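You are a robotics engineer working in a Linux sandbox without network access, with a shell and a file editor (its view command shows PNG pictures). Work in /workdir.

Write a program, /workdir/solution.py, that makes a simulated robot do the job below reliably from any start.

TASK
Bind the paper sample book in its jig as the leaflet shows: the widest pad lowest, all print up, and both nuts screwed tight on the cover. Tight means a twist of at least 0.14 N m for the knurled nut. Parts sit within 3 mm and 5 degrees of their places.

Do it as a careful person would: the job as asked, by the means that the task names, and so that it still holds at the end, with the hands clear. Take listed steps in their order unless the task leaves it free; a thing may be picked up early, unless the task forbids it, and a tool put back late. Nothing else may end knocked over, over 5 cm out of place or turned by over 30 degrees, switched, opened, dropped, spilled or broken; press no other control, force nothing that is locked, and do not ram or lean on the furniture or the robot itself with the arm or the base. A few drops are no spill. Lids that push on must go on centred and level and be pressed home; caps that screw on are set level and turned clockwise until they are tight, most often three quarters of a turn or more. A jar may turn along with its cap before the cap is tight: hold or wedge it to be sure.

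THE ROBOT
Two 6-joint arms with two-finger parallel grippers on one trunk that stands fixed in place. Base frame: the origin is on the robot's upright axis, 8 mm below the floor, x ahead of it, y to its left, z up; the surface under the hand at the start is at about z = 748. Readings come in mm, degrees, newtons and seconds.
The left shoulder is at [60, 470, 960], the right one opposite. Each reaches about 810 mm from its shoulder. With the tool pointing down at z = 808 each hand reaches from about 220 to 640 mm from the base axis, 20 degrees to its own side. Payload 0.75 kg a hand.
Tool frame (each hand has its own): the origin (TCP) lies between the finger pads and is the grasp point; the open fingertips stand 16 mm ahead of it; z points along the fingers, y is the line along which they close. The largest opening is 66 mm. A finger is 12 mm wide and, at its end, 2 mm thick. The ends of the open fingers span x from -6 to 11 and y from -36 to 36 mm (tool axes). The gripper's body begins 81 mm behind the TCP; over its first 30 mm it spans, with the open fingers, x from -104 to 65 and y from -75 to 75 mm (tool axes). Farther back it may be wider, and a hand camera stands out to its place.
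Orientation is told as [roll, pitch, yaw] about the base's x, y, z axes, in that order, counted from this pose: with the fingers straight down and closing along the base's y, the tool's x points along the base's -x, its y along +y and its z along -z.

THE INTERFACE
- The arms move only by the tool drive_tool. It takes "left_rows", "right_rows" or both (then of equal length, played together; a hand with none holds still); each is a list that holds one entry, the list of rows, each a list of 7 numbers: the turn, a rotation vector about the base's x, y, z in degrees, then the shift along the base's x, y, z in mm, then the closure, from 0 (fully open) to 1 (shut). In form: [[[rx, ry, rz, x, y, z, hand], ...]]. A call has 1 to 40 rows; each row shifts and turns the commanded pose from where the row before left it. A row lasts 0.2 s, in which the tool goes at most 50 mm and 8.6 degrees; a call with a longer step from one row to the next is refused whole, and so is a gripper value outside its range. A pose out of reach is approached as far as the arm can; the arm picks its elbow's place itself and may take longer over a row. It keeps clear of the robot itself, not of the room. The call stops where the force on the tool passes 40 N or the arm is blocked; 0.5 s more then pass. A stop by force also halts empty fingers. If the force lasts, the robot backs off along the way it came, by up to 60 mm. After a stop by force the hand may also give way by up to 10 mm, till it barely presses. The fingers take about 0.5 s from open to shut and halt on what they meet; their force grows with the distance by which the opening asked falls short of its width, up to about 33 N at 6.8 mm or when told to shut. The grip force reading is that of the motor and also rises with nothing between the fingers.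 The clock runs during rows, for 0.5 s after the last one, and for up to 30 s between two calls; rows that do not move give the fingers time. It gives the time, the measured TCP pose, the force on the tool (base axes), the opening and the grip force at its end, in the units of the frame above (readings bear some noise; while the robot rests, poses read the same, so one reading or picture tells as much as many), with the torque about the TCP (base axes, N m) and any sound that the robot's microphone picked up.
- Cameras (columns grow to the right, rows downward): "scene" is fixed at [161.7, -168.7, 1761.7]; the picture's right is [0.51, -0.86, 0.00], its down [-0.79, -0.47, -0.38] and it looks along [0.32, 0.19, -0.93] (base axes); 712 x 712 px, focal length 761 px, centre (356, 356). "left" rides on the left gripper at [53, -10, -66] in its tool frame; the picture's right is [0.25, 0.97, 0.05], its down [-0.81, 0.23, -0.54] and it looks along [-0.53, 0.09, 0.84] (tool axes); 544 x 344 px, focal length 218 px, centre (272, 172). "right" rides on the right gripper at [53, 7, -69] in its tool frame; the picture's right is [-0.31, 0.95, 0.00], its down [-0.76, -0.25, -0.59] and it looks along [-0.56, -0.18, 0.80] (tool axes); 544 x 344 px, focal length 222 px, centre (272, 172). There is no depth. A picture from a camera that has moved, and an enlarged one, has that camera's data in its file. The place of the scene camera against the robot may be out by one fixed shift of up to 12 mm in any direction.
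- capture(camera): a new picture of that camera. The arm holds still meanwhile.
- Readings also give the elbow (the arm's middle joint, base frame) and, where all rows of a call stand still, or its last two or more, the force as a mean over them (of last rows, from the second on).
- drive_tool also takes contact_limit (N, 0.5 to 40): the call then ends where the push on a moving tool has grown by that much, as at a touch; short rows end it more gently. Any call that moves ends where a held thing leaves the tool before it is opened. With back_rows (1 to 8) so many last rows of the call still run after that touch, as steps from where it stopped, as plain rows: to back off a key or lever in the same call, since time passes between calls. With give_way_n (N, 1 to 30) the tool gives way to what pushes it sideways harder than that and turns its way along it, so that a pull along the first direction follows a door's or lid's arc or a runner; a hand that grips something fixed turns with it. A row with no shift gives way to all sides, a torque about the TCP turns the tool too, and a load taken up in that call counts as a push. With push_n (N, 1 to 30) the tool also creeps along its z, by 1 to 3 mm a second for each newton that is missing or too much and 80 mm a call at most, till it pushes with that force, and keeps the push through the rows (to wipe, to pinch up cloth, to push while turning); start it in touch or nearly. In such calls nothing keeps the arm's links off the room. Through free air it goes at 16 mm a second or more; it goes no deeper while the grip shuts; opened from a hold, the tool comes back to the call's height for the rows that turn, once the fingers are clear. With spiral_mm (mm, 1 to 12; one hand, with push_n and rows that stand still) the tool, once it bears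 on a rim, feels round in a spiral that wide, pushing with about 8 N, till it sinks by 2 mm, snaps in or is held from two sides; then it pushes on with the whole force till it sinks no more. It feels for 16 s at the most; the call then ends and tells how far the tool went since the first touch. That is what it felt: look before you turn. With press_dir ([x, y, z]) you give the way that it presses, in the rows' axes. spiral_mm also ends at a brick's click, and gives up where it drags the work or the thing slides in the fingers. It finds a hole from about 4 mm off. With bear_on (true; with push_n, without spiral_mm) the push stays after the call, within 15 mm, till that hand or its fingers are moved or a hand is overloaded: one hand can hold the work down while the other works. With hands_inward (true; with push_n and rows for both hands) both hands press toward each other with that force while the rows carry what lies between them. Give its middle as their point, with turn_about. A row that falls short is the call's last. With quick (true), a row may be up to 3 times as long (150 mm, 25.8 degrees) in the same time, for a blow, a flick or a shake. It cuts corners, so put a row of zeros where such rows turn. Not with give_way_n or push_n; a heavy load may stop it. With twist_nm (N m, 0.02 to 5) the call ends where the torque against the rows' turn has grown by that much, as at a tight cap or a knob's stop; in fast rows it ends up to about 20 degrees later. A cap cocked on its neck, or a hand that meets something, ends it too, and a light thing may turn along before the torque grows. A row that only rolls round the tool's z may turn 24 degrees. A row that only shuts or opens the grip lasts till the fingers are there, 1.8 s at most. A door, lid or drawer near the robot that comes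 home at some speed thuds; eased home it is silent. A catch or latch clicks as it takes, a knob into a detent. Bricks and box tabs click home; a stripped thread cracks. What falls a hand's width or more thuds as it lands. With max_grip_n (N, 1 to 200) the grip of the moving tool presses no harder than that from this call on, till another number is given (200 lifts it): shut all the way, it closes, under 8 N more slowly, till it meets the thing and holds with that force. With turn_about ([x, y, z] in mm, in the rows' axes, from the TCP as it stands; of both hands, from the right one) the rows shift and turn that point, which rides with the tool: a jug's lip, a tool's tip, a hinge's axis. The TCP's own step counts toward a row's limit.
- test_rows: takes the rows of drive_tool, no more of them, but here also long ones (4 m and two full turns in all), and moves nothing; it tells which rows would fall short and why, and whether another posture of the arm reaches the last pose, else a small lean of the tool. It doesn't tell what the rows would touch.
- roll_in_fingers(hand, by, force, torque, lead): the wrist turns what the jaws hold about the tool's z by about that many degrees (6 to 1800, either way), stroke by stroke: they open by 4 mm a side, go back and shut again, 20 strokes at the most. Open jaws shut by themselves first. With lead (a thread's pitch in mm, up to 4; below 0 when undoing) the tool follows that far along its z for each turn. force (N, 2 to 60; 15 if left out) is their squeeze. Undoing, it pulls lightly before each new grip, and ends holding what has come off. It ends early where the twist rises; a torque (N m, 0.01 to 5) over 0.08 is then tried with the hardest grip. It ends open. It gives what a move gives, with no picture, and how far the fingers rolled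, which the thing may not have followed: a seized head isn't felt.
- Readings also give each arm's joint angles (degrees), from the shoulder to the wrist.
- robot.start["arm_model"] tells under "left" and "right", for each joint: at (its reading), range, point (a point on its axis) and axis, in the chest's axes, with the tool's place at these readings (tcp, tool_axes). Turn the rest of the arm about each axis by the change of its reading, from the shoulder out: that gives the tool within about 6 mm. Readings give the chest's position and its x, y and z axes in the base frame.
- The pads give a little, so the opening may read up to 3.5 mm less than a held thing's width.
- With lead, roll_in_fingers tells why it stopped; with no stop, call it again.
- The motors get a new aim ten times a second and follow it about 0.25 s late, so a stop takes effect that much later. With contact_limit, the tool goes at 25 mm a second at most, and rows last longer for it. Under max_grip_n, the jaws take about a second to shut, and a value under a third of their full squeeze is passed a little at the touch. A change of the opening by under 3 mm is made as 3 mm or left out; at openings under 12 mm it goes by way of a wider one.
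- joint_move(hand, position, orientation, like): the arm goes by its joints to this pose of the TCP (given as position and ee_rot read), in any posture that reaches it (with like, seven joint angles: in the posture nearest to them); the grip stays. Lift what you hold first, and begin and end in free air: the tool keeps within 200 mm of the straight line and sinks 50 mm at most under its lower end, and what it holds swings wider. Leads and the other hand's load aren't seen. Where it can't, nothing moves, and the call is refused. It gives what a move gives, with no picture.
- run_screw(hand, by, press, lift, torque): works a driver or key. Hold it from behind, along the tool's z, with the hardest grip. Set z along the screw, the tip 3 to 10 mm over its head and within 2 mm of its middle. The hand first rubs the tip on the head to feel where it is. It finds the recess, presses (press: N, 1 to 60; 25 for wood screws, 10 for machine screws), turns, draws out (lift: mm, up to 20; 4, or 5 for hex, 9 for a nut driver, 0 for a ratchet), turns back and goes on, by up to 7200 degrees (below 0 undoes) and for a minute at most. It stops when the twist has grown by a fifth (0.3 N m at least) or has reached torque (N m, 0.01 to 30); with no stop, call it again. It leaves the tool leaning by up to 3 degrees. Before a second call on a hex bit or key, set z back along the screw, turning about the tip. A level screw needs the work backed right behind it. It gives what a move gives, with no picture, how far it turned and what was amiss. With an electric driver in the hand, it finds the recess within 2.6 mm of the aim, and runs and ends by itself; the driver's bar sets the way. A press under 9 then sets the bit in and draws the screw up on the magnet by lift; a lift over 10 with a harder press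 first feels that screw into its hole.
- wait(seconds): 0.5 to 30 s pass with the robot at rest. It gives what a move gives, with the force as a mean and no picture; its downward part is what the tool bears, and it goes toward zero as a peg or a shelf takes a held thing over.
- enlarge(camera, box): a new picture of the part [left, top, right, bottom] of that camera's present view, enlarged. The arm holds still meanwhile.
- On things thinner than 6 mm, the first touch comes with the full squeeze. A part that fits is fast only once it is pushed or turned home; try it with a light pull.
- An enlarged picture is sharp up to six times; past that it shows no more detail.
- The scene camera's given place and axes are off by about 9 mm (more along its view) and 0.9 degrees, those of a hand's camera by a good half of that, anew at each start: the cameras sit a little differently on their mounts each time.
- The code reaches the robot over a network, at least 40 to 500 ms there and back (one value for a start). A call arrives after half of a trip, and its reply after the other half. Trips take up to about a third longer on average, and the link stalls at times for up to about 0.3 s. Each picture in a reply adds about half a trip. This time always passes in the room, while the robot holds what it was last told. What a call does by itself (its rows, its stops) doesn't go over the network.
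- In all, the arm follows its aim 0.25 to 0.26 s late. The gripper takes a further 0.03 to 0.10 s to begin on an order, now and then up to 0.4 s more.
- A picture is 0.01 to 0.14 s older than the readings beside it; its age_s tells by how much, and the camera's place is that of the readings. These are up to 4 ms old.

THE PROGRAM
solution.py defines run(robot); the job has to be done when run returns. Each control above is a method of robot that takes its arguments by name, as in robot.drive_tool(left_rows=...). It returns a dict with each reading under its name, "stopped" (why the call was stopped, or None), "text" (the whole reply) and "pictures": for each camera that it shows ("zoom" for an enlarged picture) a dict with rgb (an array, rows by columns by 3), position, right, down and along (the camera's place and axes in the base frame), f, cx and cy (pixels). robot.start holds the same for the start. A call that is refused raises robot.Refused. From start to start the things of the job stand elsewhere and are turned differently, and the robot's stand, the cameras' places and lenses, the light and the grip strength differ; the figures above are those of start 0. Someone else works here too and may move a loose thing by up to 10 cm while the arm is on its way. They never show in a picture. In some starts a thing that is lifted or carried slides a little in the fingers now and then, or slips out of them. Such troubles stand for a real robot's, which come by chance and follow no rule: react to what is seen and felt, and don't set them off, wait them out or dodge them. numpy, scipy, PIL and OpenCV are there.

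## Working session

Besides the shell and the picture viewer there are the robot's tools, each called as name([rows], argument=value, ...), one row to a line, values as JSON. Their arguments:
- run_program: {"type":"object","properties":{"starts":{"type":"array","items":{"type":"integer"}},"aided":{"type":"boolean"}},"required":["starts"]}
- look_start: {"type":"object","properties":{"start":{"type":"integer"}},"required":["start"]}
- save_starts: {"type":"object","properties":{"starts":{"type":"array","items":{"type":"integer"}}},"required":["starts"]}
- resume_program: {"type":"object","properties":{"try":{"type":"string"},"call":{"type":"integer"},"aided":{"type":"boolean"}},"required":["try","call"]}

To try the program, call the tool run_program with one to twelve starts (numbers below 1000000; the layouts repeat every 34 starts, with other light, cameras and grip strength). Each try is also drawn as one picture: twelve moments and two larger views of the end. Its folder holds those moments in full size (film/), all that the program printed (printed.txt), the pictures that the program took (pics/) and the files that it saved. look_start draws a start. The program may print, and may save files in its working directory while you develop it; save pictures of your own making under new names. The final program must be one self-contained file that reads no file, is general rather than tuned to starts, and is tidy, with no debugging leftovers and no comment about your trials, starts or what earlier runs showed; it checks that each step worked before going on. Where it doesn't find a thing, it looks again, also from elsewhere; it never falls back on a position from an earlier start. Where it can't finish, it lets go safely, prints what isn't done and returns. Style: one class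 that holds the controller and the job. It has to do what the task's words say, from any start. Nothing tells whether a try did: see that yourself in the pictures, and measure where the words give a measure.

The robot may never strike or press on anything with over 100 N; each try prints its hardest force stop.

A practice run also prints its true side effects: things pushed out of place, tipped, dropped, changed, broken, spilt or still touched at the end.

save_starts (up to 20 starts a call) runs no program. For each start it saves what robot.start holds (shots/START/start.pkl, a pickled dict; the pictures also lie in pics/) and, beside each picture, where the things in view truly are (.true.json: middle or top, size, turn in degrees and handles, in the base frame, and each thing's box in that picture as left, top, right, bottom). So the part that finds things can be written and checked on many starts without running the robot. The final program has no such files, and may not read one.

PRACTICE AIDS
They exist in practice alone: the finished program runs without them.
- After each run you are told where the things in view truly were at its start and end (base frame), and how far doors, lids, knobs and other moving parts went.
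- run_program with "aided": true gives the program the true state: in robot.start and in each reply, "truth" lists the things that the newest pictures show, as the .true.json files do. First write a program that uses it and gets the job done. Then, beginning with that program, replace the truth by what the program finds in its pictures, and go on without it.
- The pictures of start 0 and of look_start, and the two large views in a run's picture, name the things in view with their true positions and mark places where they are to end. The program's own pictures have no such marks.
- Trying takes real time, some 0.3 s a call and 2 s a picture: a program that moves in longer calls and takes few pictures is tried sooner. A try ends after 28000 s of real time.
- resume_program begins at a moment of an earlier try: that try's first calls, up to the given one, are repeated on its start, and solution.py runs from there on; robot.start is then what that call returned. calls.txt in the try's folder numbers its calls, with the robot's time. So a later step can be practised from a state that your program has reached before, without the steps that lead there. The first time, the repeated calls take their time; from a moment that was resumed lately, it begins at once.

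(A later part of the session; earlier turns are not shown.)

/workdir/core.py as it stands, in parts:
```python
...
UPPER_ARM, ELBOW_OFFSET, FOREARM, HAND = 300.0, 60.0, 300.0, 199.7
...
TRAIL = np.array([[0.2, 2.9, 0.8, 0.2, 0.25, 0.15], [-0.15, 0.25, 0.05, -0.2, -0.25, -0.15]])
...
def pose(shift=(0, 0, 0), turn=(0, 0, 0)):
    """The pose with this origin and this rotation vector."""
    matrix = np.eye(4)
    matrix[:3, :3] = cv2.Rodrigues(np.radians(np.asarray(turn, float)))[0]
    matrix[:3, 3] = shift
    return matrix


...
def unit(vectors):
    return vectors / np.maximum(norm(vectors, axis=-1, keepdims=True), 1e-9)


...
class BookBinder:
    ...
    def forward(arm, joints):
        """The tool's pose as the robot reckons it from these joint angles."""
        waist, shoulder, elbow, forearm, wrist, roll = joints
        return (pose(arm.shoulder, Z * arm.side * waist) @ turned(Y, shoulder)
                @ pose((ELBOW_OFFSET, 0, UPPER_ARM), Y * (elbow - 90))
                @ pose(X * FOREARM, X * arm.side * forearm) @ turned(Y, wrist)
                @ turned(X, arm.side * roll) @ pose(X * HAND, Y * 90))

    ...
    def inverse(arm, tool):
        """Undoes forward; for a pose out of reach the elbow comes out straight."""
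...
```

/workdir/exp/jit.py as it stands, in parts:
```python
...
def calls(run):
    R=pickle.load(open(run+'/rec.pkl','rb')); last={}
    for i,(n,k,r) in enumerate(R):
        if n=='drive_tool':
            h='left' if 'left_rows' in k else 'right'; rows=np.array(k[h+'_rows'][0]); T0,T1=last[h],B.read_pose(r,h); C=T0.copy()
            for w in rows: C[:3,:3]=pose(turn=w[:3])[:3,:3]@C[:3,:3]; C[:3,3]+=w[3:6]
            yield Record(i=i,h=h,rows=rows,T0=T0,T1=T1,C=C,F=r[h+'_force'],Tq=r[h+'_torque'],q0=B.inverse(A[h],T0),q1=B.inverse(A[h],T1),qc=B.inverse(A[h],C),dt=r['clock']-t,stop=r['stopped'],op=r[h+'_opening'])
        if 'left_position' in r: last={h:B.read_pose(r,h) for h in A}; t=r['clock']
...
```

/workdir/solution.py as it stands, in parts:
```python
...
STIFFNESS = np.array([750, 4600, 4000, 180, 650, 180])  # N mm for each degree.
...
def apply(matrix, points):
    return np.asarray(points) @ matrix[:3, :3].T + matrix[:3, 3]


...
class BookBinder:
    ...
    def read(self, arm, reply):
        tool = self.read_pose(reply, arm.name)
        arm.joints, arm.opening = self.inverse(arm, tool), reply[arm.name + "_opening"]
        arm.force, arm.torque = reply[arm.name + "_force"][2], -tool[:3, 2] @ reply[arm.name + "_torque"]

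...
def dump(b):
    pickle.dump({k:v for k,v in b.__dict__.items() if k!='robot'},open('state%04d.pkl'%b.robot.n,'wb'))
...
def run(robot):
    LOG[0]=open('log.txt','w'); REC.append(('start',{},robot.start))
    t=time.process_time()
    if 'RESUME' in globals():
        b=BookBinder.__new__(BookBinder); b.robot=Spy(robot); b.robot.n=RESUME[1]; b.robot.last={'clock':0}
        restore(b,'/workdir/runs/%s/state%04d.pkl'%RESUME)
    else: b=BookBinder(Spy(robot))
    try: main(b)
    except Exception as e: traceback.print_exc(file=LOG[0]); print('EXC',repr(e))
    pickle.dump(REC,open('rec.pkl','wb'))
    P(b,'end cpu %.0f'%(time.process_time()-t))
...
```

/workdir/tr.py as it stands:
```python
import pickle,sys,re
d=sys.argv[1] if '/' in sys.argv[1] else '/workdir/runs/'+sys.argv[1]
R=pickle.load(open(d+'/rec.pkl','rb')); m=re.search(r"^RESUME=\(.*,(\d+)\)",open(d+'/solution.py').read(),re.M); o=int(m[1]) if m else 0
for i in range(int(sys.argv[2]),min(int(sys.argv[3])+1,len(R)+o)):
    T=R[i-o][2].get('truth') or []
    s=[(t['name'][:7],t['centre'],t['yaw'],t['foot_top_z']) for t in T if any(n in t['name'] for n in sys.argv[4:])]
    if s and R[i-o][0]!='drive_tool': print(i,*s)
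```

```bash
cd /workdir; cat > exp/leak3.py <<'E'
import sys; from jit import *
run=sys.argv[1]; hand=sys.argv[2]; a,b,st=int(sys.argv[3]),int(sys.argv[4]),int(sys.argv[5])
C=None;k=0
for c in calls('runs/'+run):
    if c.h!=hand: continue
    if C is None: C=B.forward(A[c.h],c.q0-TRAIL.mean(0))
    for w in c.rows: C[:3,:3]=pose(turn=w[:3])[:3,:3]@C[:3,:3]; C[:3,3]+=w[3:6]
    k+=1
    if a<=c.i<=b and k%st==0:
        print(c.i,len(c.rows),'dq2 %5.1f'%(c.q1-c.q0)[1],'lag',(c.q1-B.inverse(A[c.h],C)).round(1),'q',c.q1[[1,2,5]].round(),'F',c.F[2],c.op)
E
export PYTHONPATH=$PYTHONPATH:exp; python3 exp/leak3.py 037_start2 left 0 520 6;  python3 exp/leak3.py 037_start2 left 570 596 1
```

```text
15 26 dq2   2.7 lag [-0.4  1.2 -0.1  0.9  1.1 -1.6] q [ 25. 108.  40.] F 1.8 66.0
31 40 dq2 -49.7 lag [ 0.7  1.5  1.  -0.8 -1.1  0.3] q [-11.  97. -40.] F 0.3 66.0
82 12 dq2  16.4 lag [ 0.3  1.3  0.7 -0.5 -0.1  0.2] q [33. 47. 11.] F -1.6 65.6
186 5 dq2   4.2 lag [-0.2  0.6  1.3  0.4 -1.5 -0.5] q [  27.  111. -124.] F 2.8 60.6
193 3 dq2  -0.0 lag [ 0.1  1.1  0.6  0.  -1.4 -0.1] q [  30.  110. -123.] F 1.3 60.6
204 4 dq2   0.6 lag [-0.1  1.5 -0.7  0.2  0.5 -0.2] q [ 60.  35. 132.] F 0.5 48.0
211 3 dq2   0.3 lag [-0.   1.2  0.3  0.6  0.1 -0.1] q [ 61.  37. 132.] F 0.7 48.0
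218 3 dq2  -0.1 lag [-0.1  1.3 -1.   0.7  0.7 -0.8] q [ 62.  38. 131.] F 2.4 48.0
226 3 dq2  -2.9 lag [ 0.3  1.4 -1.8  1.2 -1.1 -0.2] q [ 60.  46. 131.] F 6.2 48.0
233 11 dq2 -16.1 lag [-0.2  2.6  0.7  0.8 -0.1 -1. ] q [ 44.  59. 123.] F -1.8 66.0
246 5 dq2  -0.2 lag [ 0.   3.6  0.2 -0.6  0.   0.7] q [48. 62.  7.] F -3.0 66.0
254 3 dq2  -0.0 lag [ 0.3  1.4 -0.2 -0.4  0.3  0.5] q [52. 64.  8.] F 2.9 55.0
262 3 dq2   0.4 lag [-0.2  1.  -0.2  0.7 -0.2 -0.9] q [ 39.  91. 148.] F 1.5 42.0
268 10 dq2 -15.5 lag [-0.2  2.3  0.7  0.7 -0.8 -0.9] q [ 18.  95. 144.] F 0.5 66.0
397 4 dq2  -0.2 lag [ 0.5  3.4  0.4 -0.6 -0.4  0.7] q [37. 87. -6.] F -4.9 66.0
405 3 dq2   0.1 lag [ 0.4  0.7  0.1 -0.6  0.4  0.1] q [43. 88. -3.] F 8.8 43.0
413 25 dq2  11.3 lag [-0.2  1.7  1.3  0.7 -0.6 -1. ] q [ 50.  56. 124.] F -1.0 30.0
422 3 dq2   0.1 lag [-0.2  0.7  0.8  0.8 -0.5 -0.7] q [ 54.  51. 122.] F 1.8 30.0
428 3 dq2  -0.2 lag [-0.2  1.5 -0.3  1.4 -0.2 -1.4] q [ 55.  52. 120.] F 7.3 30.0
436 5 dq2  -0.1 lag [-0.4  1.4  0.3  0.9 -0.2 -1. ] q [ 55.  50. 121.] F 0.0 30.0
442 3 dq2   0.2 lag [-0.2  0.7  0.2  0.6  0.1 -0.4] q [ 56.  50. 121.] F 4.4 30.0
449 3 dq2   0.0 lag [-0.1  0.5  0.7  0.9 -0.3 -1.2] q [ 54.  54. 118.] F 3.5 30.0
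456 8 dq2  -6.7 lag [-0.2  2.7  0.5  1.  -0.4 -1.3] q [ 44.  58. 123.] F -0.4 66.0
520 4 dq2   0.5 lag [-0.1  1.1  0.1  0.5  0.1 -0.3] q [60. 35. 78.] F 2.1 36.0
570 2 dq2  -0.1 lag [ 0.2 -0.3  4.9 -0.4 -3.1 -0.7] q [ 65.  27. -79.] F -1.5 34.0
571 29 dq2  -5.1 lag [-0.2  2.4 -1.1  0.4  0.8 -0.6] q [60. 32. 78.] F 1.0 34.0
572 4 dq2   0.4 lag [-0.4  1.6 -0.2  0.3  0.2 -0.1] q [60. 34. 79.] F 0.4 34.0
573 3 dq2  -0.2 lag [-0.4  1.2 -0.3  0.4  0.6  0. ] q [60. 35. 79.] F -0.6 34.0
574 3 dq2   0.3 lag [-0.3  1.1 -0.2  0.4  0.8  0.2] q [60. 35. 79.] F 0.8 34.0
575 3 dq2   0.6 lag [-0.3  1.5 -0.8  0.3  0.9  0.1] q [61. 34. 79.] F -0.3 34.0
576 3 dq2   0.0 lag [-0.3  1.6 -0.7  0.2  0.7  0.1] q [61. 35. 79.] F 1.5 34.0
577 2 dq2  -0.0 lag [-0.2  1.5 -0.6  0.2  0.7 -0.1] q [61. 35. 78.] F 1.7 20.4
578 12 dq2  -7.7 lag [ 0.1  3.3 -0.6 -0.4  0.3  0.3] q [53. 50. 33.] F 1.0 20.4
579 11 dq2  -0.4 lag [ 0.4  0.4  0.6 -0.5 -0.7  0.6] q [ 53.  51. -18.] F 3.2 20.4
580 11 dq2   5.9 lag [ 0.4 -0.6  2.7 -0.3 -2.1  0.3] q [ 59.  40. -65.] F 2.4 20.4
581 5 dq2   4.9 lag [ 0.4 -0.8  3.  -0.4 -2.2  0. ] q [ 64.  30. -79.] F 2.9 20.4
582 3 dq2   0.9 lag [ 0.2 -0.1  3.9 -0.3 -2.8 -0.5] q [ 65.  28. -79.] F 7.0 20.4
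583 2 dq2   0.1 lag [ 0.2 -0.1  4.3 -0.6 -2.9 -0.3] q [ 65.  28. -79.] F 0.9 34.2
584 29 dq2  -4.6 lag [-0.2  2.4 -0.7  0.4  0.7 -0.5] q [60. 32. 78.] F 0.1 34.2
585 4 dq2   0.2 lag [-0.3  1.6 -1.1  0.3  1.3 -0.6] q [60. 34. 78.] F 1.3 34.2
586 3 dq2   0.2 lag [-0.3  1.6 -1.5  0.2  1.1 -0.7] q [60. 33. 78.] F 2.3 34.2
587 3 dq2   0.2 lag [-0.3  1.7 -1.2  0.4  0.8 -0.4] q [60. 34. 79.] F 1.2 34.2
588 3 dq2   0.1 lag [-0.3  1.7 -0.6  0.4  0.5 -0.1] q [61. 35. 79.] F 2.0 34.2
589 2 dq2   0.3 lag [-0.2  2.  -1.2  0.3  1.  -0. ] q [61. 35. 79.] F -0.1 20.2
590 12 dq2  -7.8 lag [ 0.   3.2 -0.5 -0.3  0.5  0.2] q [53. 50. 32.] F 1.5 20.4
591 11 dq2  -0.4 lag [ 0.3  0.3  0.9 -0.6 -0.8  0.6] q [ 53.  51. -18.] F 3.9 20.4
592 11 dq2   6.6 lag [ 0.3 -0.3  1.9 -0.4 -1.6  0.1] q [ 59.  38. -65.] F 2.1 20.2
593 5 dq2   4.9 lag [ 0.2 -0.4  2.2 -0.5 -1.7 -0. ] q [ 64.  28. -79.] F 1.9 20.2
594 3 dq2   1.4 lag [-0.  -1.   5.7 -0.5 -3.2 -1. ] q [ 66.  23. -79.] F -0.1 20.0
595 2 dq2   0.2 lag [ 0.  -0.8  5.4 -0.5 -3.  -0.8] q [ 66.  23. -79.] F 0.6 34.0
596 8 dq2   1.9 lag [ 0.2  0.3  3.9 -0.9 -8.5 -1.8] q [ 68.  15. -78.] F 1.8 34.0
```

```bash
cd /workdir; cat > exp/leak4.py <<'E'
import sys; from jit import *
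from scipy.optimize import least_squares
def series(run,hand):
    C=None;S=[]
    for c in calls('runs/'+run):
        if c.h!=hand: continue
        if C is None: C=c.T0.copy(); qs=[c.q0]; d=np.zeros(6); play=c.q0.copy()
        for w in c.rows:
            C[:3,:3]=pose(turn=w[:3])[:3,:3]@C[:3,:3]; C[:3,3]+=w[3:6]
            q=B.inverse(A[hand],C); play=np.clip(play,q+TRAIL[1],q+TRAIL[0])
        c.Cint=C.copy(); c.exp=play-q; S.append(c)
    return S
if __name__=='__main__':
  for run in sys.argv[1:]:
    for hand in ('left','right'):
        S=[c for c in series(run,hand) if len(c.rows)>=6 and abs(c.F[2])<4.5 and not 19<c.op<21 and c.q1[2]>30]
        def res(x,W): return np.concatenate([((c.q1-B.inverse(A[hand],pose(x[:3])@c.Cint@pose(turn=x[3:]))-c.exp+180)%360-180)/[.15,.6,.5,.25,.35,.3] for c in W])
        print(run,hand,len(S))
        for W in np.array_split(S,max(1,len(S)//25)):
            r=least_squares(res,np.zeros(6),args=(W,),loss='soft_l1',diff_step=None); print('   ',W[0].i,W[-1].i,r.x,'rms',np.sqrt((r.fun.reshape(-1,6)**2).mean(0)))
E
export PYTHONPATH=$PYTHONPATH:exp; python3 exp/leak4.py 037_start2 037_start14 037_start9 037_start0
```

```text
037_start2 left 56
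    2 239 [-0.8   1.57  9.81  1.17 -0.63 -0.01] rms [0.95 0.99 0.73 0.98 0.65 0.84]
    242 604 [-0.43  1.96  7.48  1.22 -0.7   0.01] rms [12.45  2.03  2.46  7.59  4.82  6.22]
037_start2 right 55
    1 134 [-0.78 -2.31 10.79 -1.04 -0.65  0.05] rms [0.78 0.8  1.07 1.28 1.07 1.02]
    137 518 [-0.46 -0.44  9.23 -1.11 -0.52  0.13] rms [0.84 0.92 0.92 0.84 0.9  0.7 ]
037_start14 left 97
    2 238 [ 0.14 -0.24  5.97  0.59 -0.86 -0.08] rms [1.06 1.23 0.7  0.76 0.56 0.63]
    271 565 [-0.67 -1.42  7.06  0.52 -1.    0.11] rms [0.97 0.7  0.83 0.73 0.79 0.74]
    566 929 [-4.06 -5.72  5.23  0.4  -0.85  0.08] rms [1.72 1.2  0.92 0.83 0.77 0.9 ]
037_start14 right 50
    1 119 [ 0.51 -0.44  9.55  0.83 -1.1  -0.05] rms [0.99 0.87 0.89 1.2  0.82 1.18]
    120 867 [ 0.24 -0.3   9.61  0.96 -1.22 -0.05] rms [0.82 0.9  0.76 0.95 0.7  0.88]
037_start9 left 80
    2 763 [ 0.54 -1.62  8.16  1.1  -0.89  0.02] rms [1.16 0.94 0.95 0.83 0.81 1.02]
    766 1022 [ 1.39 -1.84  6.9   1.15 -0.91  0.14] rms [1.   0.93 1.11 1.24 0.95 1.06]
    1037 1224 [-0.98 -4.99  3.92  1.09 -1.02  1.08] rms [1.07 1.1  1.14 0.62 0.87 0.86]
037_start9 right 96
    1 165 [ 0.16 -0.17  9.41 -0.86 -0.7   0.02] rms [0.78 0.83 0.92 1.18 0.7  0.99]
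    819 1373 [-1.45 -0.98  9.11 -0.77 -0.81  0.07] rms [0.84 1.04 2.11 1.01 1.54 0.94]
    1381 1648 [-1.76 -3.33  9.07 -0.89 -0.62  0.03] rms [0.66 1.24 1.64 0.75 1.38 0.92]
037_start0 left 72
    2 454 [-0.41  0.22  9.15  1.05 -0.69 -0.  ] rms [0.75 1.1  0.87 0.98 0.67 0.68]
    461 743 [ 1.58 -1.    2.43  1.06 -0.74 -0.13] rms [0.6  1.14 1.4  0.98 0.98 0.6 ]
037_start0 right 81
    1 146 [ 0.12  0.38  7.94 -0.94 -0.67  0.14] rms [0.7  0.84 0.57 0.82 0.5  0.73]
    283 750 [ 0.33  0.24  8.04 -0.9  -0.72 -0.06] rms [0.65 0.85 0.55 0.83 0.59 0.51]
    804 997 [ 5.24 -4.48  6.04 -0.9  -0.68  0.42] rms [2.79 0.7  0.83 0.93 0.9  1.18]
```

```bash
cd /workdir; cat > exp/leak5.py <<'E'
import sys; from leak4 import *
run,hand,a,b=sys.argv[1],sys.argv[2],int(sys.argv[3]),int(sys.argv[4])
AL=series(run,hand)
S=[c for c in AL if len(c.rows)>=6 and abs(c.F[2])<4.5 and not 19<c.op<21 and c.q1[2]>30]
def res(x,W): return np.concatenate([((c.q1-B.inverse(A[hand],pose(x[:3])@c.Cint@pose(turn=x[3:]))-c.exp+180)%360-180)/[.15,.6,.5,.25,.35,.3] for c in W])
x=least_squares(res,np.zeros(6),args=(S[:30],),loss='soft_l1').x
for c in AL:
    if a<=c.i<=b and (len(sys.argv)>5 or len(c.rows)>=4 and not 19<c.op<21):
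        r=least_squares(lambda p:res(np.r_[x[:3]+p,x[3:]],[c]),np.zeros(3))
        print(c.i,len(c.rows),r.x.round(1),'lag',(c.q1-B.inverse(A[hand],pose(x[:3])@c.Cint@pose(turn=x[3:]))).round(1),'F',c.F[2],c.op)
E
export PYTHONPATH=$PYTHONPATH:exp; python3 exp/leak5.py 037_start14 left 480 930
```

```text
480 7 [ 1.2 -0.1  0.5] lag [ 0.1  3.1  0.4  0.1  0.1 -0.3] F -4.3 42.0
481 10 [ 0.2 -1.7 -0.6] lag [ 0.2  1.8  0.1 -0.2  0.1 -0.1] F 0.5 65.9
484 11 [-1.9 -1.5  1.9] lag [ 0.3  0.8  0.7 -0.4 -0.3 -0.1] F 1.2 65.9
487 27 [-3.  -2.1  2. ] lag [ 0.5  0.3 -0.1 -0.   0.3  0.2] F 2.9 65.9
523 27 [-0.5 -1.2  0. ] lag [ 0.2  0.6  0.  -0.4  0.5  0.1] F 1.4 65.9
524 5 [ 0.8 -1.3  1.2] lag [ 0.2  3.3 -0.1  0.1  0.5 -0.2] F -3.6 65.9
526 6 [ 0.4 -1.7  1. ] lag [ 0.1  0.5 -0.6 -0.1  0.9  0.2] F 2.2 33.0
565 7 [-0.1 -0.1  3.2] lag [ 0.1  2.7  0.5  0.2 -0.  -0.2] F -4.0 32.5
566 13 [-0.3 -0.1  1.7] lag [ 0.1  1.4  0.2  0.1  0.1 -0.2] F -2.2 65.9
569 10 [-0.2  0.8  1.4] lag [ 0.1  1.2  0.6  0.2 -0.3 -0.2] F -1.0 65.9
572 37 [-2.1 -1.3 -0. ] lag [ 0.3  0.5  0.3  0.1  0.  -0.1] F 1.7 35.1
573 4 [-0.5 -1.2  1.3] lag [ 0.4  0.3 -0.1  0.2  0.5 -0.1] F 2.9 35.1
588 40 [ 0.5 -2.4 -3. ] lag [ 0.4  2.3  0.1 -0.2  0.5 -0.1] F -2.7 35.5
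589 14 [-1.4 -2.1 -3.4] lag [ 0.4  0.8  0.3  0.1 -0.1  0.1] F -0.3 35.5
590 4 [-2.4 -2.3 -0.8] lag [0.6 0.2 0.3 0.1 0.  0.2] F 2.6 35.5
606 40 [-0.4 -3.8 -4.4] lag [ 0.6  2.1  0.  -0.1  0.3  0.2] F -1.7 35.3
607 14 [-2.4 -4.9  0.2] lag [ 0.7  0.5 -0.4  0.   0.5  0.7] F 1.3 35.3
608 4 [-4.2 -5.  -0.8] lag [0.9 0.2 0.1 0.  0.1 0.9] F 1.9 35.3
624 40 [-0.9 -5.2 -5.3] lag [0.7 2.4 0.1 0.1 0.3 0.3] F -2.6 35.3
625 14 [-3.1 -4.8 -1.2] lag [ 0.8  0.6 -0.  -0.   0.2  0.4] F 1.2 35.3
626 4 [-3.8 -5.3 -2.2] lag [ 0.9  0.4 -0.   0.2  0.   0.5] F 1.5 35.3
641 40 [-2.  -8.1 -5.4] lag [ 1.   2.8 -0.2 -0.   0.5  0.5] F -2.3 35.3
642 14 [-3.7 -5.8 -3.5] lag [ 0.9  0.8  0.1  0.4 -0.   0.5] F 0.9 35.3
643 4 [-4.  -5.5 -1.8] lag [0.9 0.5 0.1 0.2 0.1 0.7] F 1.3 35.3
673 7 [-3.1 -3.9  2.2] lag [0.8 2.7 0.6 0.1 0.1 0.5] F -4.2 35.3
674 12 [-4.2 -5.3 -0.6] lag [ 0.8  1.8  0.4 -0.4  0.1  1.2] F -2.5 65.9
677 12 [-4.8 -4.8  3. ] lag [ 0.9  1.6 -0.4  0.5  0.7  0.5] F -0.6 65.9
680 40 [-4.3 -7.8  1.6] lag [ 1.2  0.8  0.1 -0.2  0.5  0.6] F 1.7 35.1
681 13 [-4.8 -5.  -0.9] lag [ 0.8  0.1  0.3  0.3 -0.   0.5] F 2.4 35.1
682 4 [-3.7 -4.7  0.2] lag [0.8 0.3 0.2 0.4 0.3 0.4] F 1.1 35.1
705 17 [-4.8 -7.3 -1.3] lag [ 1.1  0.6 -0.1 -0.2  0.3  0.8] F 0.5 35.7
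706 4 [-4.7 -7.3  0.3] lag [ 1.1  0.4 -0.2 -0.2  0.4  0.9] F 3.0 35.7
723 13 [-5.1 -7.8 -0.9] lag [ 1.1  0.6 -0.1 -0.3  0.3  0.9] F 1.7 35.7
724 4 [-5.  -8.6  0.1] lag [ 1.3  0.6 -0.4 -0.5  0.6  1. ] F 1.4 35.7
740 6 [-5.6 -5.5 -0.4] lag [ 1.   2.6  1.2 -0.2 -0.5  0.9] F -3.4 35.3
741 10 [-4.3 -4.2 -0.1] lag [0.7 1.8 0.  0.1 0.3 0.4] F -1.5 65.9
744 40 [-4.2 -6.1 -1.4] lag [ 1.   1.5  0.6 -0.1 -0.4  0.3] F 0.8 65.9
748 22 [-6.9 -6.9  0. ] lag [ 1.5 -0.6  1.1 -0.3  0.1  1.2] F 2.2 65.9
868 28 [-3.6 -3.6  1. ] lag [ 0.5  0.8 -0.3  0.3  0.8  0.2] F 1.0 35.1
869 4 [-5.6 -5.9 -1.6] lag [ 0.6  1.  -0.1  0.2  0.8  0.6] F 1.3 35.1
874 8 [-4.5 -7.2  0.4] lag [ 0.8  1.5 -2.3  0.2  1.7  0.2] F 2.7 35.1
875 4 [-5.2 -6.2 -1. ] lag [ 0.8  1.6 -0.9  0.1  1.   0.5] F -0.3 35.1
886 22 [-4.1 -5.2  2.6] lag [ 0.7  1.3 -1.1  0.2  1.5 -0.1] F 1.2 34.6
887 4 [-4.4 -5.9 -1.3] lag [ 0.7  1.3 -1.1  0.2  1.   0.2] F 1.6 34.6
895 22 [-3.5 -5.9  2.4] lag [ 0.7  1.4 -2.1  0.2  1.8 -0.1] F 2.6 34.2
896 4 [-3.6 -5.7  0.9] lag [ 0.6  1.2 -1.6  0.2  1.4  0. ] F 2.6 34.2
905 22 [-2.9 -4.9  2.6] lag [ 0.6  1.3 -1.7  0.4  1.5 -0.3] F 1.9 34.2
906 4 [-3.4 -5.5  2.4] lag [ 0.5  1.2 -1.7  0.5  1.5 -0.2] F 2.0 34.2
913 13 [-4.2 -6.3 -0.4] lag [ 0.7  1.4 -1.7  0.1  1.4  0.2] F 2.3 34.2
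914 4 [-3.9 -7.  -0.7] lag [ 0.7  1.8 -2.2  0.   1.7  0.2] F 1.2 34.2
917 12 [-5.2 -5.3  1.9] lag [ 0.8  2.1 -0.7 -1.2  0.6  1.1] F 1.9 17.4
918 11 [-3.3 -2.6  1.4] lag [ 0.5 -0.8  0.6 -0.6 -0.8  0.8] F 8.5 17.2
921 6 [-2.5 -5.2  2. ] lag [ 0.8  3.3 -0.  -0.3  0.3  0.5] F -4.9 34.2
922 13 [-4.2 -5.6 -0.2] lag [ 0.8  1.9 -0.7  0.2  0.5  0.3] F -1.6 65.9
925 40 [-2.8 -6.8 -0.5] lag [ 0.9  1.7 -0.  -0.4 -0.1  0.4] F -0.3 65.9
929 22 [-5.6 -7.8  0. ] lag [ 1.8 -0.4  1.  -0.4  0.1  1.4] F 0.7 65.9
```

```bash
cd /workdir; export PYTHONPATH=$PYTHONPATH:exp; python3 exp/leak5.py 037_start14 left 876 906 1 | cut -c1-100; echo;  python3 exp/leak5.py 037_start14 left 591 608 1; python3 tr.py 037_start14 860 930 nut board
```

```text
876 3 [-4.9 -6.3 -0.7] lag [ 0.9  1.3 -0.9  0.2  1.2  0.4] F -0.8 35.1
877 3 [-5.3 -6.1  0.2] lag [ 0.9  1.  -0.6  0.2  1.1  0.4] F 1.6 35.1
878 3 [-4.2 -5.4 -1.3] lag [ 0.8  1.  -0.7  0.3  0.8  0.3] F 2.0 35.1
879 3 [-4.4 -5.3 -3. ] lag [ 0.8  0.8 -0.6  0.3  0.5  0.4] F 3.6 35.1
880 3 [-4.5 -5.7 -1.3] lag [ 0.8  1.1 -0.6  0.1  0.8  0.2] F 0.9 35.1
881 2 [-4.6 -6.2 -0.9] lag [ 0.8  1.3 -0.9  0.1  1.1  0.3] F 1.4 19.7
882 12 [-5.8 -6.7  2.4] lag [ 0.9  2.4 -0.9 -1.2  0.9  1.6] F 2.7 19.7
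883 11 [-4.9 -4.7  2.7] lag [ 0.8 -0.7  0.6 -0.9 -0.6  1.2] F 9.3 19.5
884 3 [-4.5 -4.6  3.5] lag [ 0.8  0.7  0.2 -0.5  0.1  1. ] F 4.7 19.5
885 2 [-5.3 -4.3  0.3] lag [ 0.7  0.5  0.7 -0.5 -0.6  1.1] F 1.7 34.6
886 22 [-4.1 -5.2  2.6] lag [ 0.7  1.3 -1.1  0.2  1.5 -0.1] F 1.2 34.6
887 4 [-4.4 -5.9 -1.3] lag [ 0.7  1.3 -1.1  0.2  1.   0.2] F 1.6 34.6
888 3 [-4.6 -6.3  2.9] lag [ 0.7  1.4 -1.4  0.1  1.7  0. ] F 1.5 34.6
889 3 [-4.8 -6.1  1.1] lag [ 0.7  1.2 -1.2  0.2  1.3  0.2] F 2.1 34.6
890 2 [-5.1 -6.6 -0.1] lag [ 0.7  1.2 -1.3  0.1  1.3  0.4] F 2.6 19.1
891 12 [-3.9 -4.5  1.7] lag [ 0.7  2.4 -0.7 -0.9  0.6  1. ] F 0.8 19.1
892 11 [-3.5 -3.7  3.4] lag [ 0.6 -0.5  0.4 -0.6 -0.3  1.1] F 8.6 19.1
893 3 [-4.  -4.6  3.2] lag [ 0.7  0.7  0.2 -0.6  0.1  1. ] F 4.5 19.1
894 2 [-4.  -4.6  3.1] lag [ 0.8  0.6  0.2 -0.5  0.1  1. ] F 1.6 34.2
895 22 [-3.5 -5.9  2.4] lag [ 0.7  1.4 -2.1  0.2  1.8 -0.1] F 2.6 34.2
896 4 [-3.6 -5.7  0.9] lag [ 0.6  1.2 -1.6  0.2  1.4  0. ] F 2.6 34.2
897 3 [-4.  -6.6  2. ] lag [ 0.6  1.5 -2.1  0.2  1.8  0. ] F 2.5 34.2
898 3 [-3.9 -6.5  2.9] lag [ 0.5  1.4 -2.   0.3  1.9  0. ] F 3.4 34.2
899 3 [-5.2 -6.8 -0.1] lag [ 0.7  1.2 -1.4 -0.2  1.3  0.2] F 8.4 33.8
900 2 [-5.4 -7.2 -0.6] lag [ 0.8  1.3 -1.6 -0.1  1.2  0.1] F 4.3 19.1
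901 12 [-3.2 -3.9  3.3] lag [ 0.6  2.2 -0.8 -0.8  0.8  0.9] F 3.1 19.1
902 11 [-4.3 -3.   1.1] lag [ 0.6 -0.9  0.9 -0.8 -1.   1. ] F 7.6 19.1
903 3 [-4.4 -3.   4.3] lag [ 0.7  0.6  0.2 -0.3  0.1  0.8] F 8.5 19.1
904 2 [-4.4 -3.1  4.3] lag [ 0.6  0.6  0.1 -0.4  0.1  0.9] F 1.5 34.2
905 22 [-2.9 -4.9  2.6] lag [ 0.6  1.3 -1.7  0.4  1.5 -0.3] F 1.9 34.2
906 4 [-3.4 -5.5  2.4] lag [ 0.5  1.2 -1.7  0.5  1.5 -0.2] F 2.0 34.2

591 3 [-2.6 -2.3 -0.6] lag [0.6 0.2 0.4 0.1 0.1 0.3] F 1.5 35.5
592 3 [-2.4 -2.3 -0.3] lag [0.6 0.2 0.3 0.1 0.1 0.4] F 2.3 35.5
593 3 [-2.1 -2.7 -0.2] lag [0.6 0.3 0.1 0.1 0.2 0.4] F 2.8 35.5
594 3 [-2.  -2.8  0.3] lag [ 0.6  0.2 -0.1  0.1  0.3  0.5] F 1.3 35.5
595 2 [-2.4 -2.6 -0.8] lag [0.6 0.2 0.1 0.  0.1 0.5] F 6.7 19.3
596 12 [-1.3 -2.4  2.9] lag [ 0.4 -0.3  0.2 -0.1  0.1  0.7] F 8.6 19.3
597 11 [-2.8 -3.7  3.2] lag [ 0.4 -0.4  0.4  0.   0.   0.5] F 8.8 19.3
598 11 [-2.1 -4.4  5.4] lag [ 0.3 -0.2 -0.1  0.   0.6  0.7] F 9.2 19.3
599 11 [-3.  -3.1  2.7] lag [ 0.3  0.  -0.2 -0.2  0.4  0.5] F 14.3 19.3
600 11 [-4.5 -2.   4.1] lag [ 0.2  0.5  0.1 -0.3 -0.1  1. ] F 10.0 19.3
601 11 [-2.2  0.6  5.1] lag [ 0.1  0.8 -0.2 -0.2  0.1  0.5] F 4.9 19.3
602 11 [-1.5  1.3  6.5] lag [ 0.1  0.4 -0.4 -0.1  0.2  0.5] F 8.4 19.3
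603 6 [ 0.5 -0.1 -0.2] lag [ 0.1 -0.  -0.1 -0.1 -0.1  0.4] F 8.9 19.3
604 3 [-0.2 -0.7 -0.2] lag [ 0.2  0.5  0.  -0.1  0.   0.3] F 8.2 19.3
605 2 [-0.4 -1.4  0.1] lag [ 0.3  0.6 -0.1 -0.1  0.1  0.4] F 0.9 35.3
606 40 [-0.4 -3.8 -4.4] lag [ 0.6  2.1  0.  -0.1  0.3  0.2] F -1.7 35.3
607 14 [-2.4 -4.9  0.2] lag [ 0.7  0.5 -0.4  0.   0.5  0.7] F 1.3 35.3
608 4 [-4.2 -5.  -0.8] lag [0.9 0.2 0.1 0.  0.1 0.9] F 1.9 35.3
862 ('knurled', [495.0, 34.0, 795.0], -130.0, [788.0, 803.0]) ('knurled', [480.0, 125.0, 792.0], 57.0, [785.0, 799.0]) ('back bo', [476.0, 69.0, 769.0], -77.0, [739.0, 798.0])
863 ('knurled', [495.0, 34.0, 795.0], -130.0, [788.0, 803.0]) ('knurled', [480.0, 125.0, 792.0], 57.0, [785.0, 799.0]) ('back bo', [476.0, 69.0, 769.0], -77.0, [739.0, 798.0])
865 ('knurled', [495.0, 34.0, 795.0], -130.0, [788.0, 803.0]) ('knurled', [480.0, 125.0, 792.0], 57.0, [785.0, 799.0]) ('back bo', [476.0, 69.0, 769.0], -77.0, [739.0, 798.0])
866 ('knurled', [495.0, 34.0, 795.0], -130.0, [788.0, 803.0]) ('knurled', [480.0, 125.0, 792.0], 57.0, [785.0, 799.0]) ('back bo', [476.0, 69.0, 769.0], -77.0, [739.0, 798.0])
923 ('knurled', [503.0, 29.0, 796.0], -161.0, [789.0, 803.0]) ('knurled', [486.0, 119.0, 792.0], 56.0, [785.0, 799.0]) ('back bo', [481.0, 64.0, 769.0], -79.0, [739.0, 798.0])
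924 ('knurled', [503.0, 29.0, 796.0], -161.0, [789.0, 803.0]) ('knurled', [486.0, 119.0, 792.0], 56.0, [785.0, 799.0]) ('back bo', [481.0, 64.0, 769.0], -79.0, [739.0, 798.0])
927 ('knurled', [503.0, 29.0, 796.0], -161.0, [789.0, 803.0]) ('knurled', [486.0, 119.0, 792.0], 56.0, [785.0, 799.0]) ('back bo', [481.0, 64.0, 769.0], -79.0, [739.0, 798.0])
928 ('knurled', [503.0, 29.0, 796.0], -161.0, [789.0, 803.0]) ('knurled', [486.0, 119.0, 792.0], 56.0, [785.0, 799.0]) ('back bo', [481.0, 64.0, 769.0], -79.0, [739.0, 798.0])
```

```bash
cd /workdir; cat > exp/leak6.py <<'E'
import sys; from leak4 import *
AL=[]
for run in sorted(glob.glob('runs/037_*')):
  run=run[5:]
  for hand in ('left','right'):
    Z_=series(run,hand); first=min([c.i for c in Z_ if 17<c.op<22 and len(c.rows)>8 and abs(c.rows[:,2].sum())>30 and norm(c.T1[:3,3]-c.T0[:3,3])<12]+[9999])
    S=[c for c in Z_ if c.i<first and abs(c.F[2])<5.5 and c.q1[2]>25 and (len(c.rows)>=4 or c.op>55)]
    def lag(x,c): return ((c.q1-B.inverse(A[hand],pose(x[:3])@c.Cint@pose(turn=x[3:6]))+180)%360-180)
    def res(x): return np.concatenate([(lag(x,c)-c.exp-np.eye(6)[1]*(x[6]+x[7]*(c.exp[1]-1.575)/1.325))/[.15,.4,.5,.25,.35,.3] for c in S])
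    x=least_squares(res,np.zeros(8),loss='soft_l1').x
    print(run,hand,len(S),x)
    AL+=[(lag(x,c),c.exp,c.q1,norm((c.T1[:3,3]-HAND*c.T1[:3,2]-A[hand].shoulder)[:2]),len(c.rows),c.T1[:3,2]@unit((c.T1[:3,3]-A[hand].shoulder)*[1,1,0]),c.F[2],c.q1[1]-c.q0[1]) for c in S]
pickle.dump(AL,open('exp/lags.pkl','wb'))
L,E,Q,Rr,N,LE,F,D=[np.array(a) for a in zip(*AL)]
for j in range(6):
    for k,nm in((0,'back'),(1,'fwd')):
        m=np.abs(E[:,j]-TRAIL[k,j])<1e-3; M=np.c_[np.ones(m.sum()),(Rr[m]-500)/100,LE[m],np.sin(np.radians(Q[m,3]))]; w=np.linalg.lstsq(M,np.clip(L[m,j],-5,5),rcond=None)[0]
        print(j+1,nm,m.sum(),'med %.2f mad %.2f'%(np.median(L[m,j]),1.48*np.median(np.abs(L[m,j]-np.median(L[m,j])))),w,'mad %.2f'%(1.48*np.median(np.abs(L[m,j]-M@w))))
E
export PYTHONPATH=$PYTHONPATH:exp; time python3 exp/leak6.py
```

```text
037_start0 left 55 [-0.3   0.19  8.8   1.05 -0.68 -0.01 -0.39 -0.19]
037_start0 right 101 [ 0.38  0.44  7.57 -0.91 -0.69  0.07 -0.15 -0.18]
037_start1 left 128 [ 99.99 127.66 -17.19   2.74  -2.24  -0.34  -0.36  -1.33]
037_start1 right 132 [ 1.76  0.28 10.92 -0.74 -0.76  0.04 -0.07  0.02]
037_start14 left 121 [ 0.42 -0.97  5.96  0.6  -0.91 -0.03 -0.31 -0.09]
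037_start14 right 93 [ 0.91 -0.38  8.94  0.89 -1.22 -0.1  -0.21 -0.09]
037_start15 left 14 [ 1.53 -0.36  4.68  0.67 -0.7  -0.17 -0.96 -0.23]
037_start15 right 8 [-0.98 -1.5  11.1  -1.04 -0.7   0.02 -0.74  3.07]
037_start2 left 74 [-0.68  1.52  9.54  1.21 -0.65  0.   -0.24 -0.05]
037_start2 right 96 [-0.46 -1.41  9.48 -1.06 -0.59  0.1  -0.12 -0.08]
037_start27 left 57 [-0.14  0.31 10.72  1.12 -0.85  0.07 -0.22 -0.26]
037_start27 right 97 [ 1.12 -1.01  6.7  -0.51 -0.97 -0.05 -0.25 -0.13]
037_start28 left 78 [ 1.74 -0.55  7.87  0.69 -1.18 -0.   -0.17 -0.06]
037_start28 right 73 [-0.22  0.5   7.77 -1.05 -0.72  0.02 -0.23 -0.11]
037_start29 left 81 [ 0.78  0.49  7.09  1.13 -0.71  0.02 -0.26 -0.17]
037_start29 right 89 [ 0.58 -0.31  6.51 -1.03 -0.72 -0.06 -0.12  0.01]
037_start30 left 54 [ 0.95  0.01  8.65  0.97 -0.82  0.02 -0.39 -0.2 ]
037_start30 right 217 [ 3.4   7.67  8.56 -2.01 -1.89  0.53 -0.29  0.13]
037_start31 left 79 [-1.22  1.17  9.18  1.01 -0.78  0.05 -0.13  0.02]
037_start31 right 99 [ 0.46 -1.95  5.72 -0.66 -0.79 -0.02 -0.06 -0.1 ]
037_start4 left 66 [ 0.14 -0.98  6.95  0.96 -0.6  -0.09 -0.37 -0.13]
037_start4 right 81 [-0.1  -0.84  9.54 -1.1  -0.64  0.08 -0.24 -0.13]
037_start9 left 93 [ 1.05 -1.78  7.27  1.11 -0.91  0.12 -0.16 -0.02]
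037_start9 right 87 [-0.13 -0.34  9.31 -0.89 -0.73  0.09  0.03 -0.07]
1 back 234 med 0.14 mad 0.13 [ 0.25  0.19  0.   -0.23] mad 0.29
1 fwd 230 med -0.14 mad 0.14 [-0.02  0.21  0.12  0.05] mad 0.43
2 back 362 med 2.82 mad 0.41 [ 2.47  0.41  0.6  -0.23] mad 0.36
2 fwd 681 med 0.23 mad 0.32 [ 0.34  0.17 -0.63 -0.1 ] mad 0.35
3 back 368 med 0.90 mad 0.48 [ 0.82  0.06 -0.21  0.44] mad 0.47
3 fwd 528 med 0.04 mad 0.47 [-0.07 -0.06  0.55 -0.05] mad 0.51
4 back 470 med 0.12 mad 0.28 [ 0.26  0.28 -0.36 -0.09] mad 0.44
4 fwd 542 med -0.17 mad 0.28 [-0.23  0.13  0.53 -0.01] mad 0.36
5 back 722 med 0.14 mad 0.40 [ 0.28  0.01 -0.71 -0.12] mad 0.50
5 fwd 435 med -0.21 mad 0.36 [-0.18 -0.03  0.06 -0.13] mad 0.35
6 back 608 med 0.13 mad 0.32 [ 0.22  0.08 -0.16 -0.26] mad 0.34
6 fwd 510 med -0.16 mad 0.32 [ 0.09  0.05 -0.3  -0.14] mad 0.45
real	0m20.853s
user	0m21.876s
sys	0m0.076s
```

```bash
cd /workdir; cat > exp/leak7.py <<'E'
import sys; from leak4 import *
AL=[]
def lev(h,q,p=(0,0,0)): 
    z=lambda q:apply(B.forward(A[h],q),p)[2]
    return -np.degrees([z(q+t)-z(q) for t in np.eye(6)])/STIFFNESS
SS=[]
for run in sorted(glob.glob('runs/03[567]_*')):
  run=run[5:]
  if 'RESUME=' in open('runs/%s/solution.py'%run).read().replace("'RESUME'",''): continue
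  for hand in ('left','right'):
    try: Z_=series(run,hand)
    except OSError: continue
    first=min([c.i for c in Z_ if c.stop or c.q1[2]<16 or 17<c.op<22 and len(c.rows)>8 and abs(c.rows[:,2].sum())>30 and norm(c.T1[:3,3]-c.T0[:3,3])<12]+[9999])
    S=[c for c in Z_ if c.i<first and abs(c.F[2])<5.5 and c.q1[2]>25 and len(c.rows)>=5]
    if len(S)>30:
        for c in S: c.g=lev(hand,c.q1); c.f=(c.exp-TRAIL[0])/(TRAIL[1]-TRAIL[0])
        SS.append((run,hand,S))
T=TRAIL.copy(); G=np.zeros((2,6))
for it in range(4):
    AL=[];X0=[]
    for run,hand,S in SS:
        def lag(x,c): return ((c.q1-B.inverse(A[hand],pose(x[:3])@c.Cint@pose(turn=x[3:6]))+180)%360-180)
        def ex(c): t=T+G*c.g; return t[0]*(1-c.f)+t[1]*c.f
        def res(x): return np.concatenate([(lag(x,c)-ex(c))/[.15,.35,.45,.25,.35,.3] for c in S])
        r=least_squares(res,np.zeros(6),loss='soft_l1')
        if np.median(np.abs(r.fun))<.85: AL+=[(lag(r.x,c),c.f,c.g,lag(r.x,c)-ex(c)) for c in S]; c=series(run,hand)[0]; X0.append(c.q0-B.inverse(A[hand],pose(r.x[:3])@c.T0@pose(turn=r.x[3:])))
    L,F,Gv,R=[np.array(a) for a in zip(*AL)]
    print(len(L),'mad',1.48*np.median(np.abs(R),0),'start lag',np.mean(X0,0),np.std(X0,0))
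    for j in range(6):
        M=np.c_[1-F[:,j],F[:,j],(1-F[:,j])*Gv[:,j],F[:,j]*Gv[:,j]]
        w=least_squares(lambda w:np.r_[(M@w-L[:,j])/.3,w[2:]*.05],np.zeros(4),loss='soft_l1').x; T[:,j]=w[:2]; G[:,j]=w[2:]
    print(T,'\n',G)
print(np.percentile(Gv,(5,50,95),0)); m=(np.abs(R)<1.5).all(1); print(np.corrcoef(R[m].T))
E
export PYTHONPATH=$PYTHONPATH:exp; time python3 exp/leak7.py
```

```text
1432 mad [0.13 0.45 0.44 0.21 0.28 0.23] start lag [0.01 0.94 0.28 0.03 0.04 0.01] [0.09 0.17 0.2  0.11 0.16 0.12]
[[ 0.13  0.34  0.45  0.11  0.13  0.13]
 [-0.12 -0.22 -0.08 -0.09 -0.18 -0.13]] 
 [[ 0.   20.17  3.03  0.35  0.25  0.  ]
 [ 0.    4.26  1.6   0.35  0.11  0.  ]]
1432 mad [0.13 0.34 0.42 0.16 0.27 0.23] start lag [0.01 0.9  0.31 0.01 0.01 0.01] [0.09 0.17 0.19 0.1  0.15 0.12]
[[ 0.12  0.32  0.6   0.11  0.14  0.13]
 [-0.13 -0.3   0.01 -0.1  -0.17 -0.13]] 
 [[ 0.   20.31  1.04  0.45  0.55  0.  ]
 [ 0.    4.87  0.45  0.46  0.42  0.  ]]
1432 mad [0.13 0.34 0.42 0.16 0.26 0.23] start lag [0.   0.89 0.32 0.   0.01 0.  ] [0.09 0.17 0.19 0.1  0.15 0.12]
[[ 0.11  0.32  0.64  0.11  0.14  0.13]
 [-0.14 -0.32  0.04 -0.1  -0.16 -0.13]] 
 [[ 0.   20.2   0.4   0.48  0.67  0.  ]
 [ 0.    4.97  0.05  0.49  0.56  0.  ]]
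1432 mad [0.13 0.34 0.42 0.16 0.26 0.23] start lag [-0.    0.88  0.32 -0.    0.02  0.  ] [0.09 0.17 0.19 0.1  0.15 0.12]
[[ 0.11  0.34  0.65  0.11  0.15  0.13]
 [-0.14 -0.33  0.05 -0.1  -0.16 -0.13]] 
 [[ 0.   20.07  0.21  0.5   0.7   0.  ]
 [ 0.    4.97 -0.07  0.51  0.61  0.  ]]
[[-0.    0.05  0.05 -0.56 -0.12 -0.  ]
 [-0.    0.12  0.08 -0.11  0.03 -0.  ]
 [ 0.    0.14  0.09  0.35  0.13  0.  ]]
[[ 1.   -0.   -0.07 -0.23 -0.1   0.43]
 [-0.    1.   -0.59  0.04  0.24  0.01]
 [-0.07 -0.59  1.    0.04 -0.62 -0.12]
 [-0.23  0.04  0.04  1.   -0.07 -0.62]
 [-0.1   0.24 -0.62 -0.07  1.    0.07]
 [ 0.43  0.01 -0.12 -0.62  0.07  1.  ]]
real	1m12.077s
user	1m12.105s
sys	0m0.128s
```

```bash
cd /workdir; grep -n "TRAIL\|slack_command\|relax" src/*; cp -r src src_037
```

```text
src/a_head.py:29:TRAIL = np.array([[0.2, 2.9, 0.8, 0.2, 0.25, 0.15], [-0.15, 0.25, 0.05, -0.2, -0.25, -0.15]])
src/b_arm.py:21:        arm.command = arm.joints - TRAIL.mean(0)
src/b_arm.py:147:                arm.command = arm.joints - TRAIL[1]
src/b_arm.py:157:        trail = (1 - forward) * TRAIL[0] + forward * TRAIL[1]
src/b_arm.py:160:        free = self.drive(arm, [arm.joints - 0.7 * trail[0] - 0.3 * TRAIL.mean(0), *(path - trail)], **options)
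src/b_arm.py:161:        arm.command = (arm.command + self.slack_command(arm)) / 2
src/b_arm.py:165:    def slack_command(arm):
src/b_arm.py:167:        return np.clip(arm.command, arm.joints - TRAIL[0], arm.joints - TRAIL[1])
src/b_arm.py:184:            command[1] = max(command[1], min(ahead[1], arm.joints[1] + 0.3) - 3 * TRAIL[1, 1])
src/b_arm.py:219:    def relax(self, arm):
src/b_arm.py:221:        self.drive(arm, [(3 * self.slack_command(arm) + arm.joints - TRAIL.mean(0)) / 4])
src/f_pick.py:174:        self.relax(arm)
src/f_pick.py:210:        self.relax(arm)
src/g_bind.py:199:        self.relax(arm)
```

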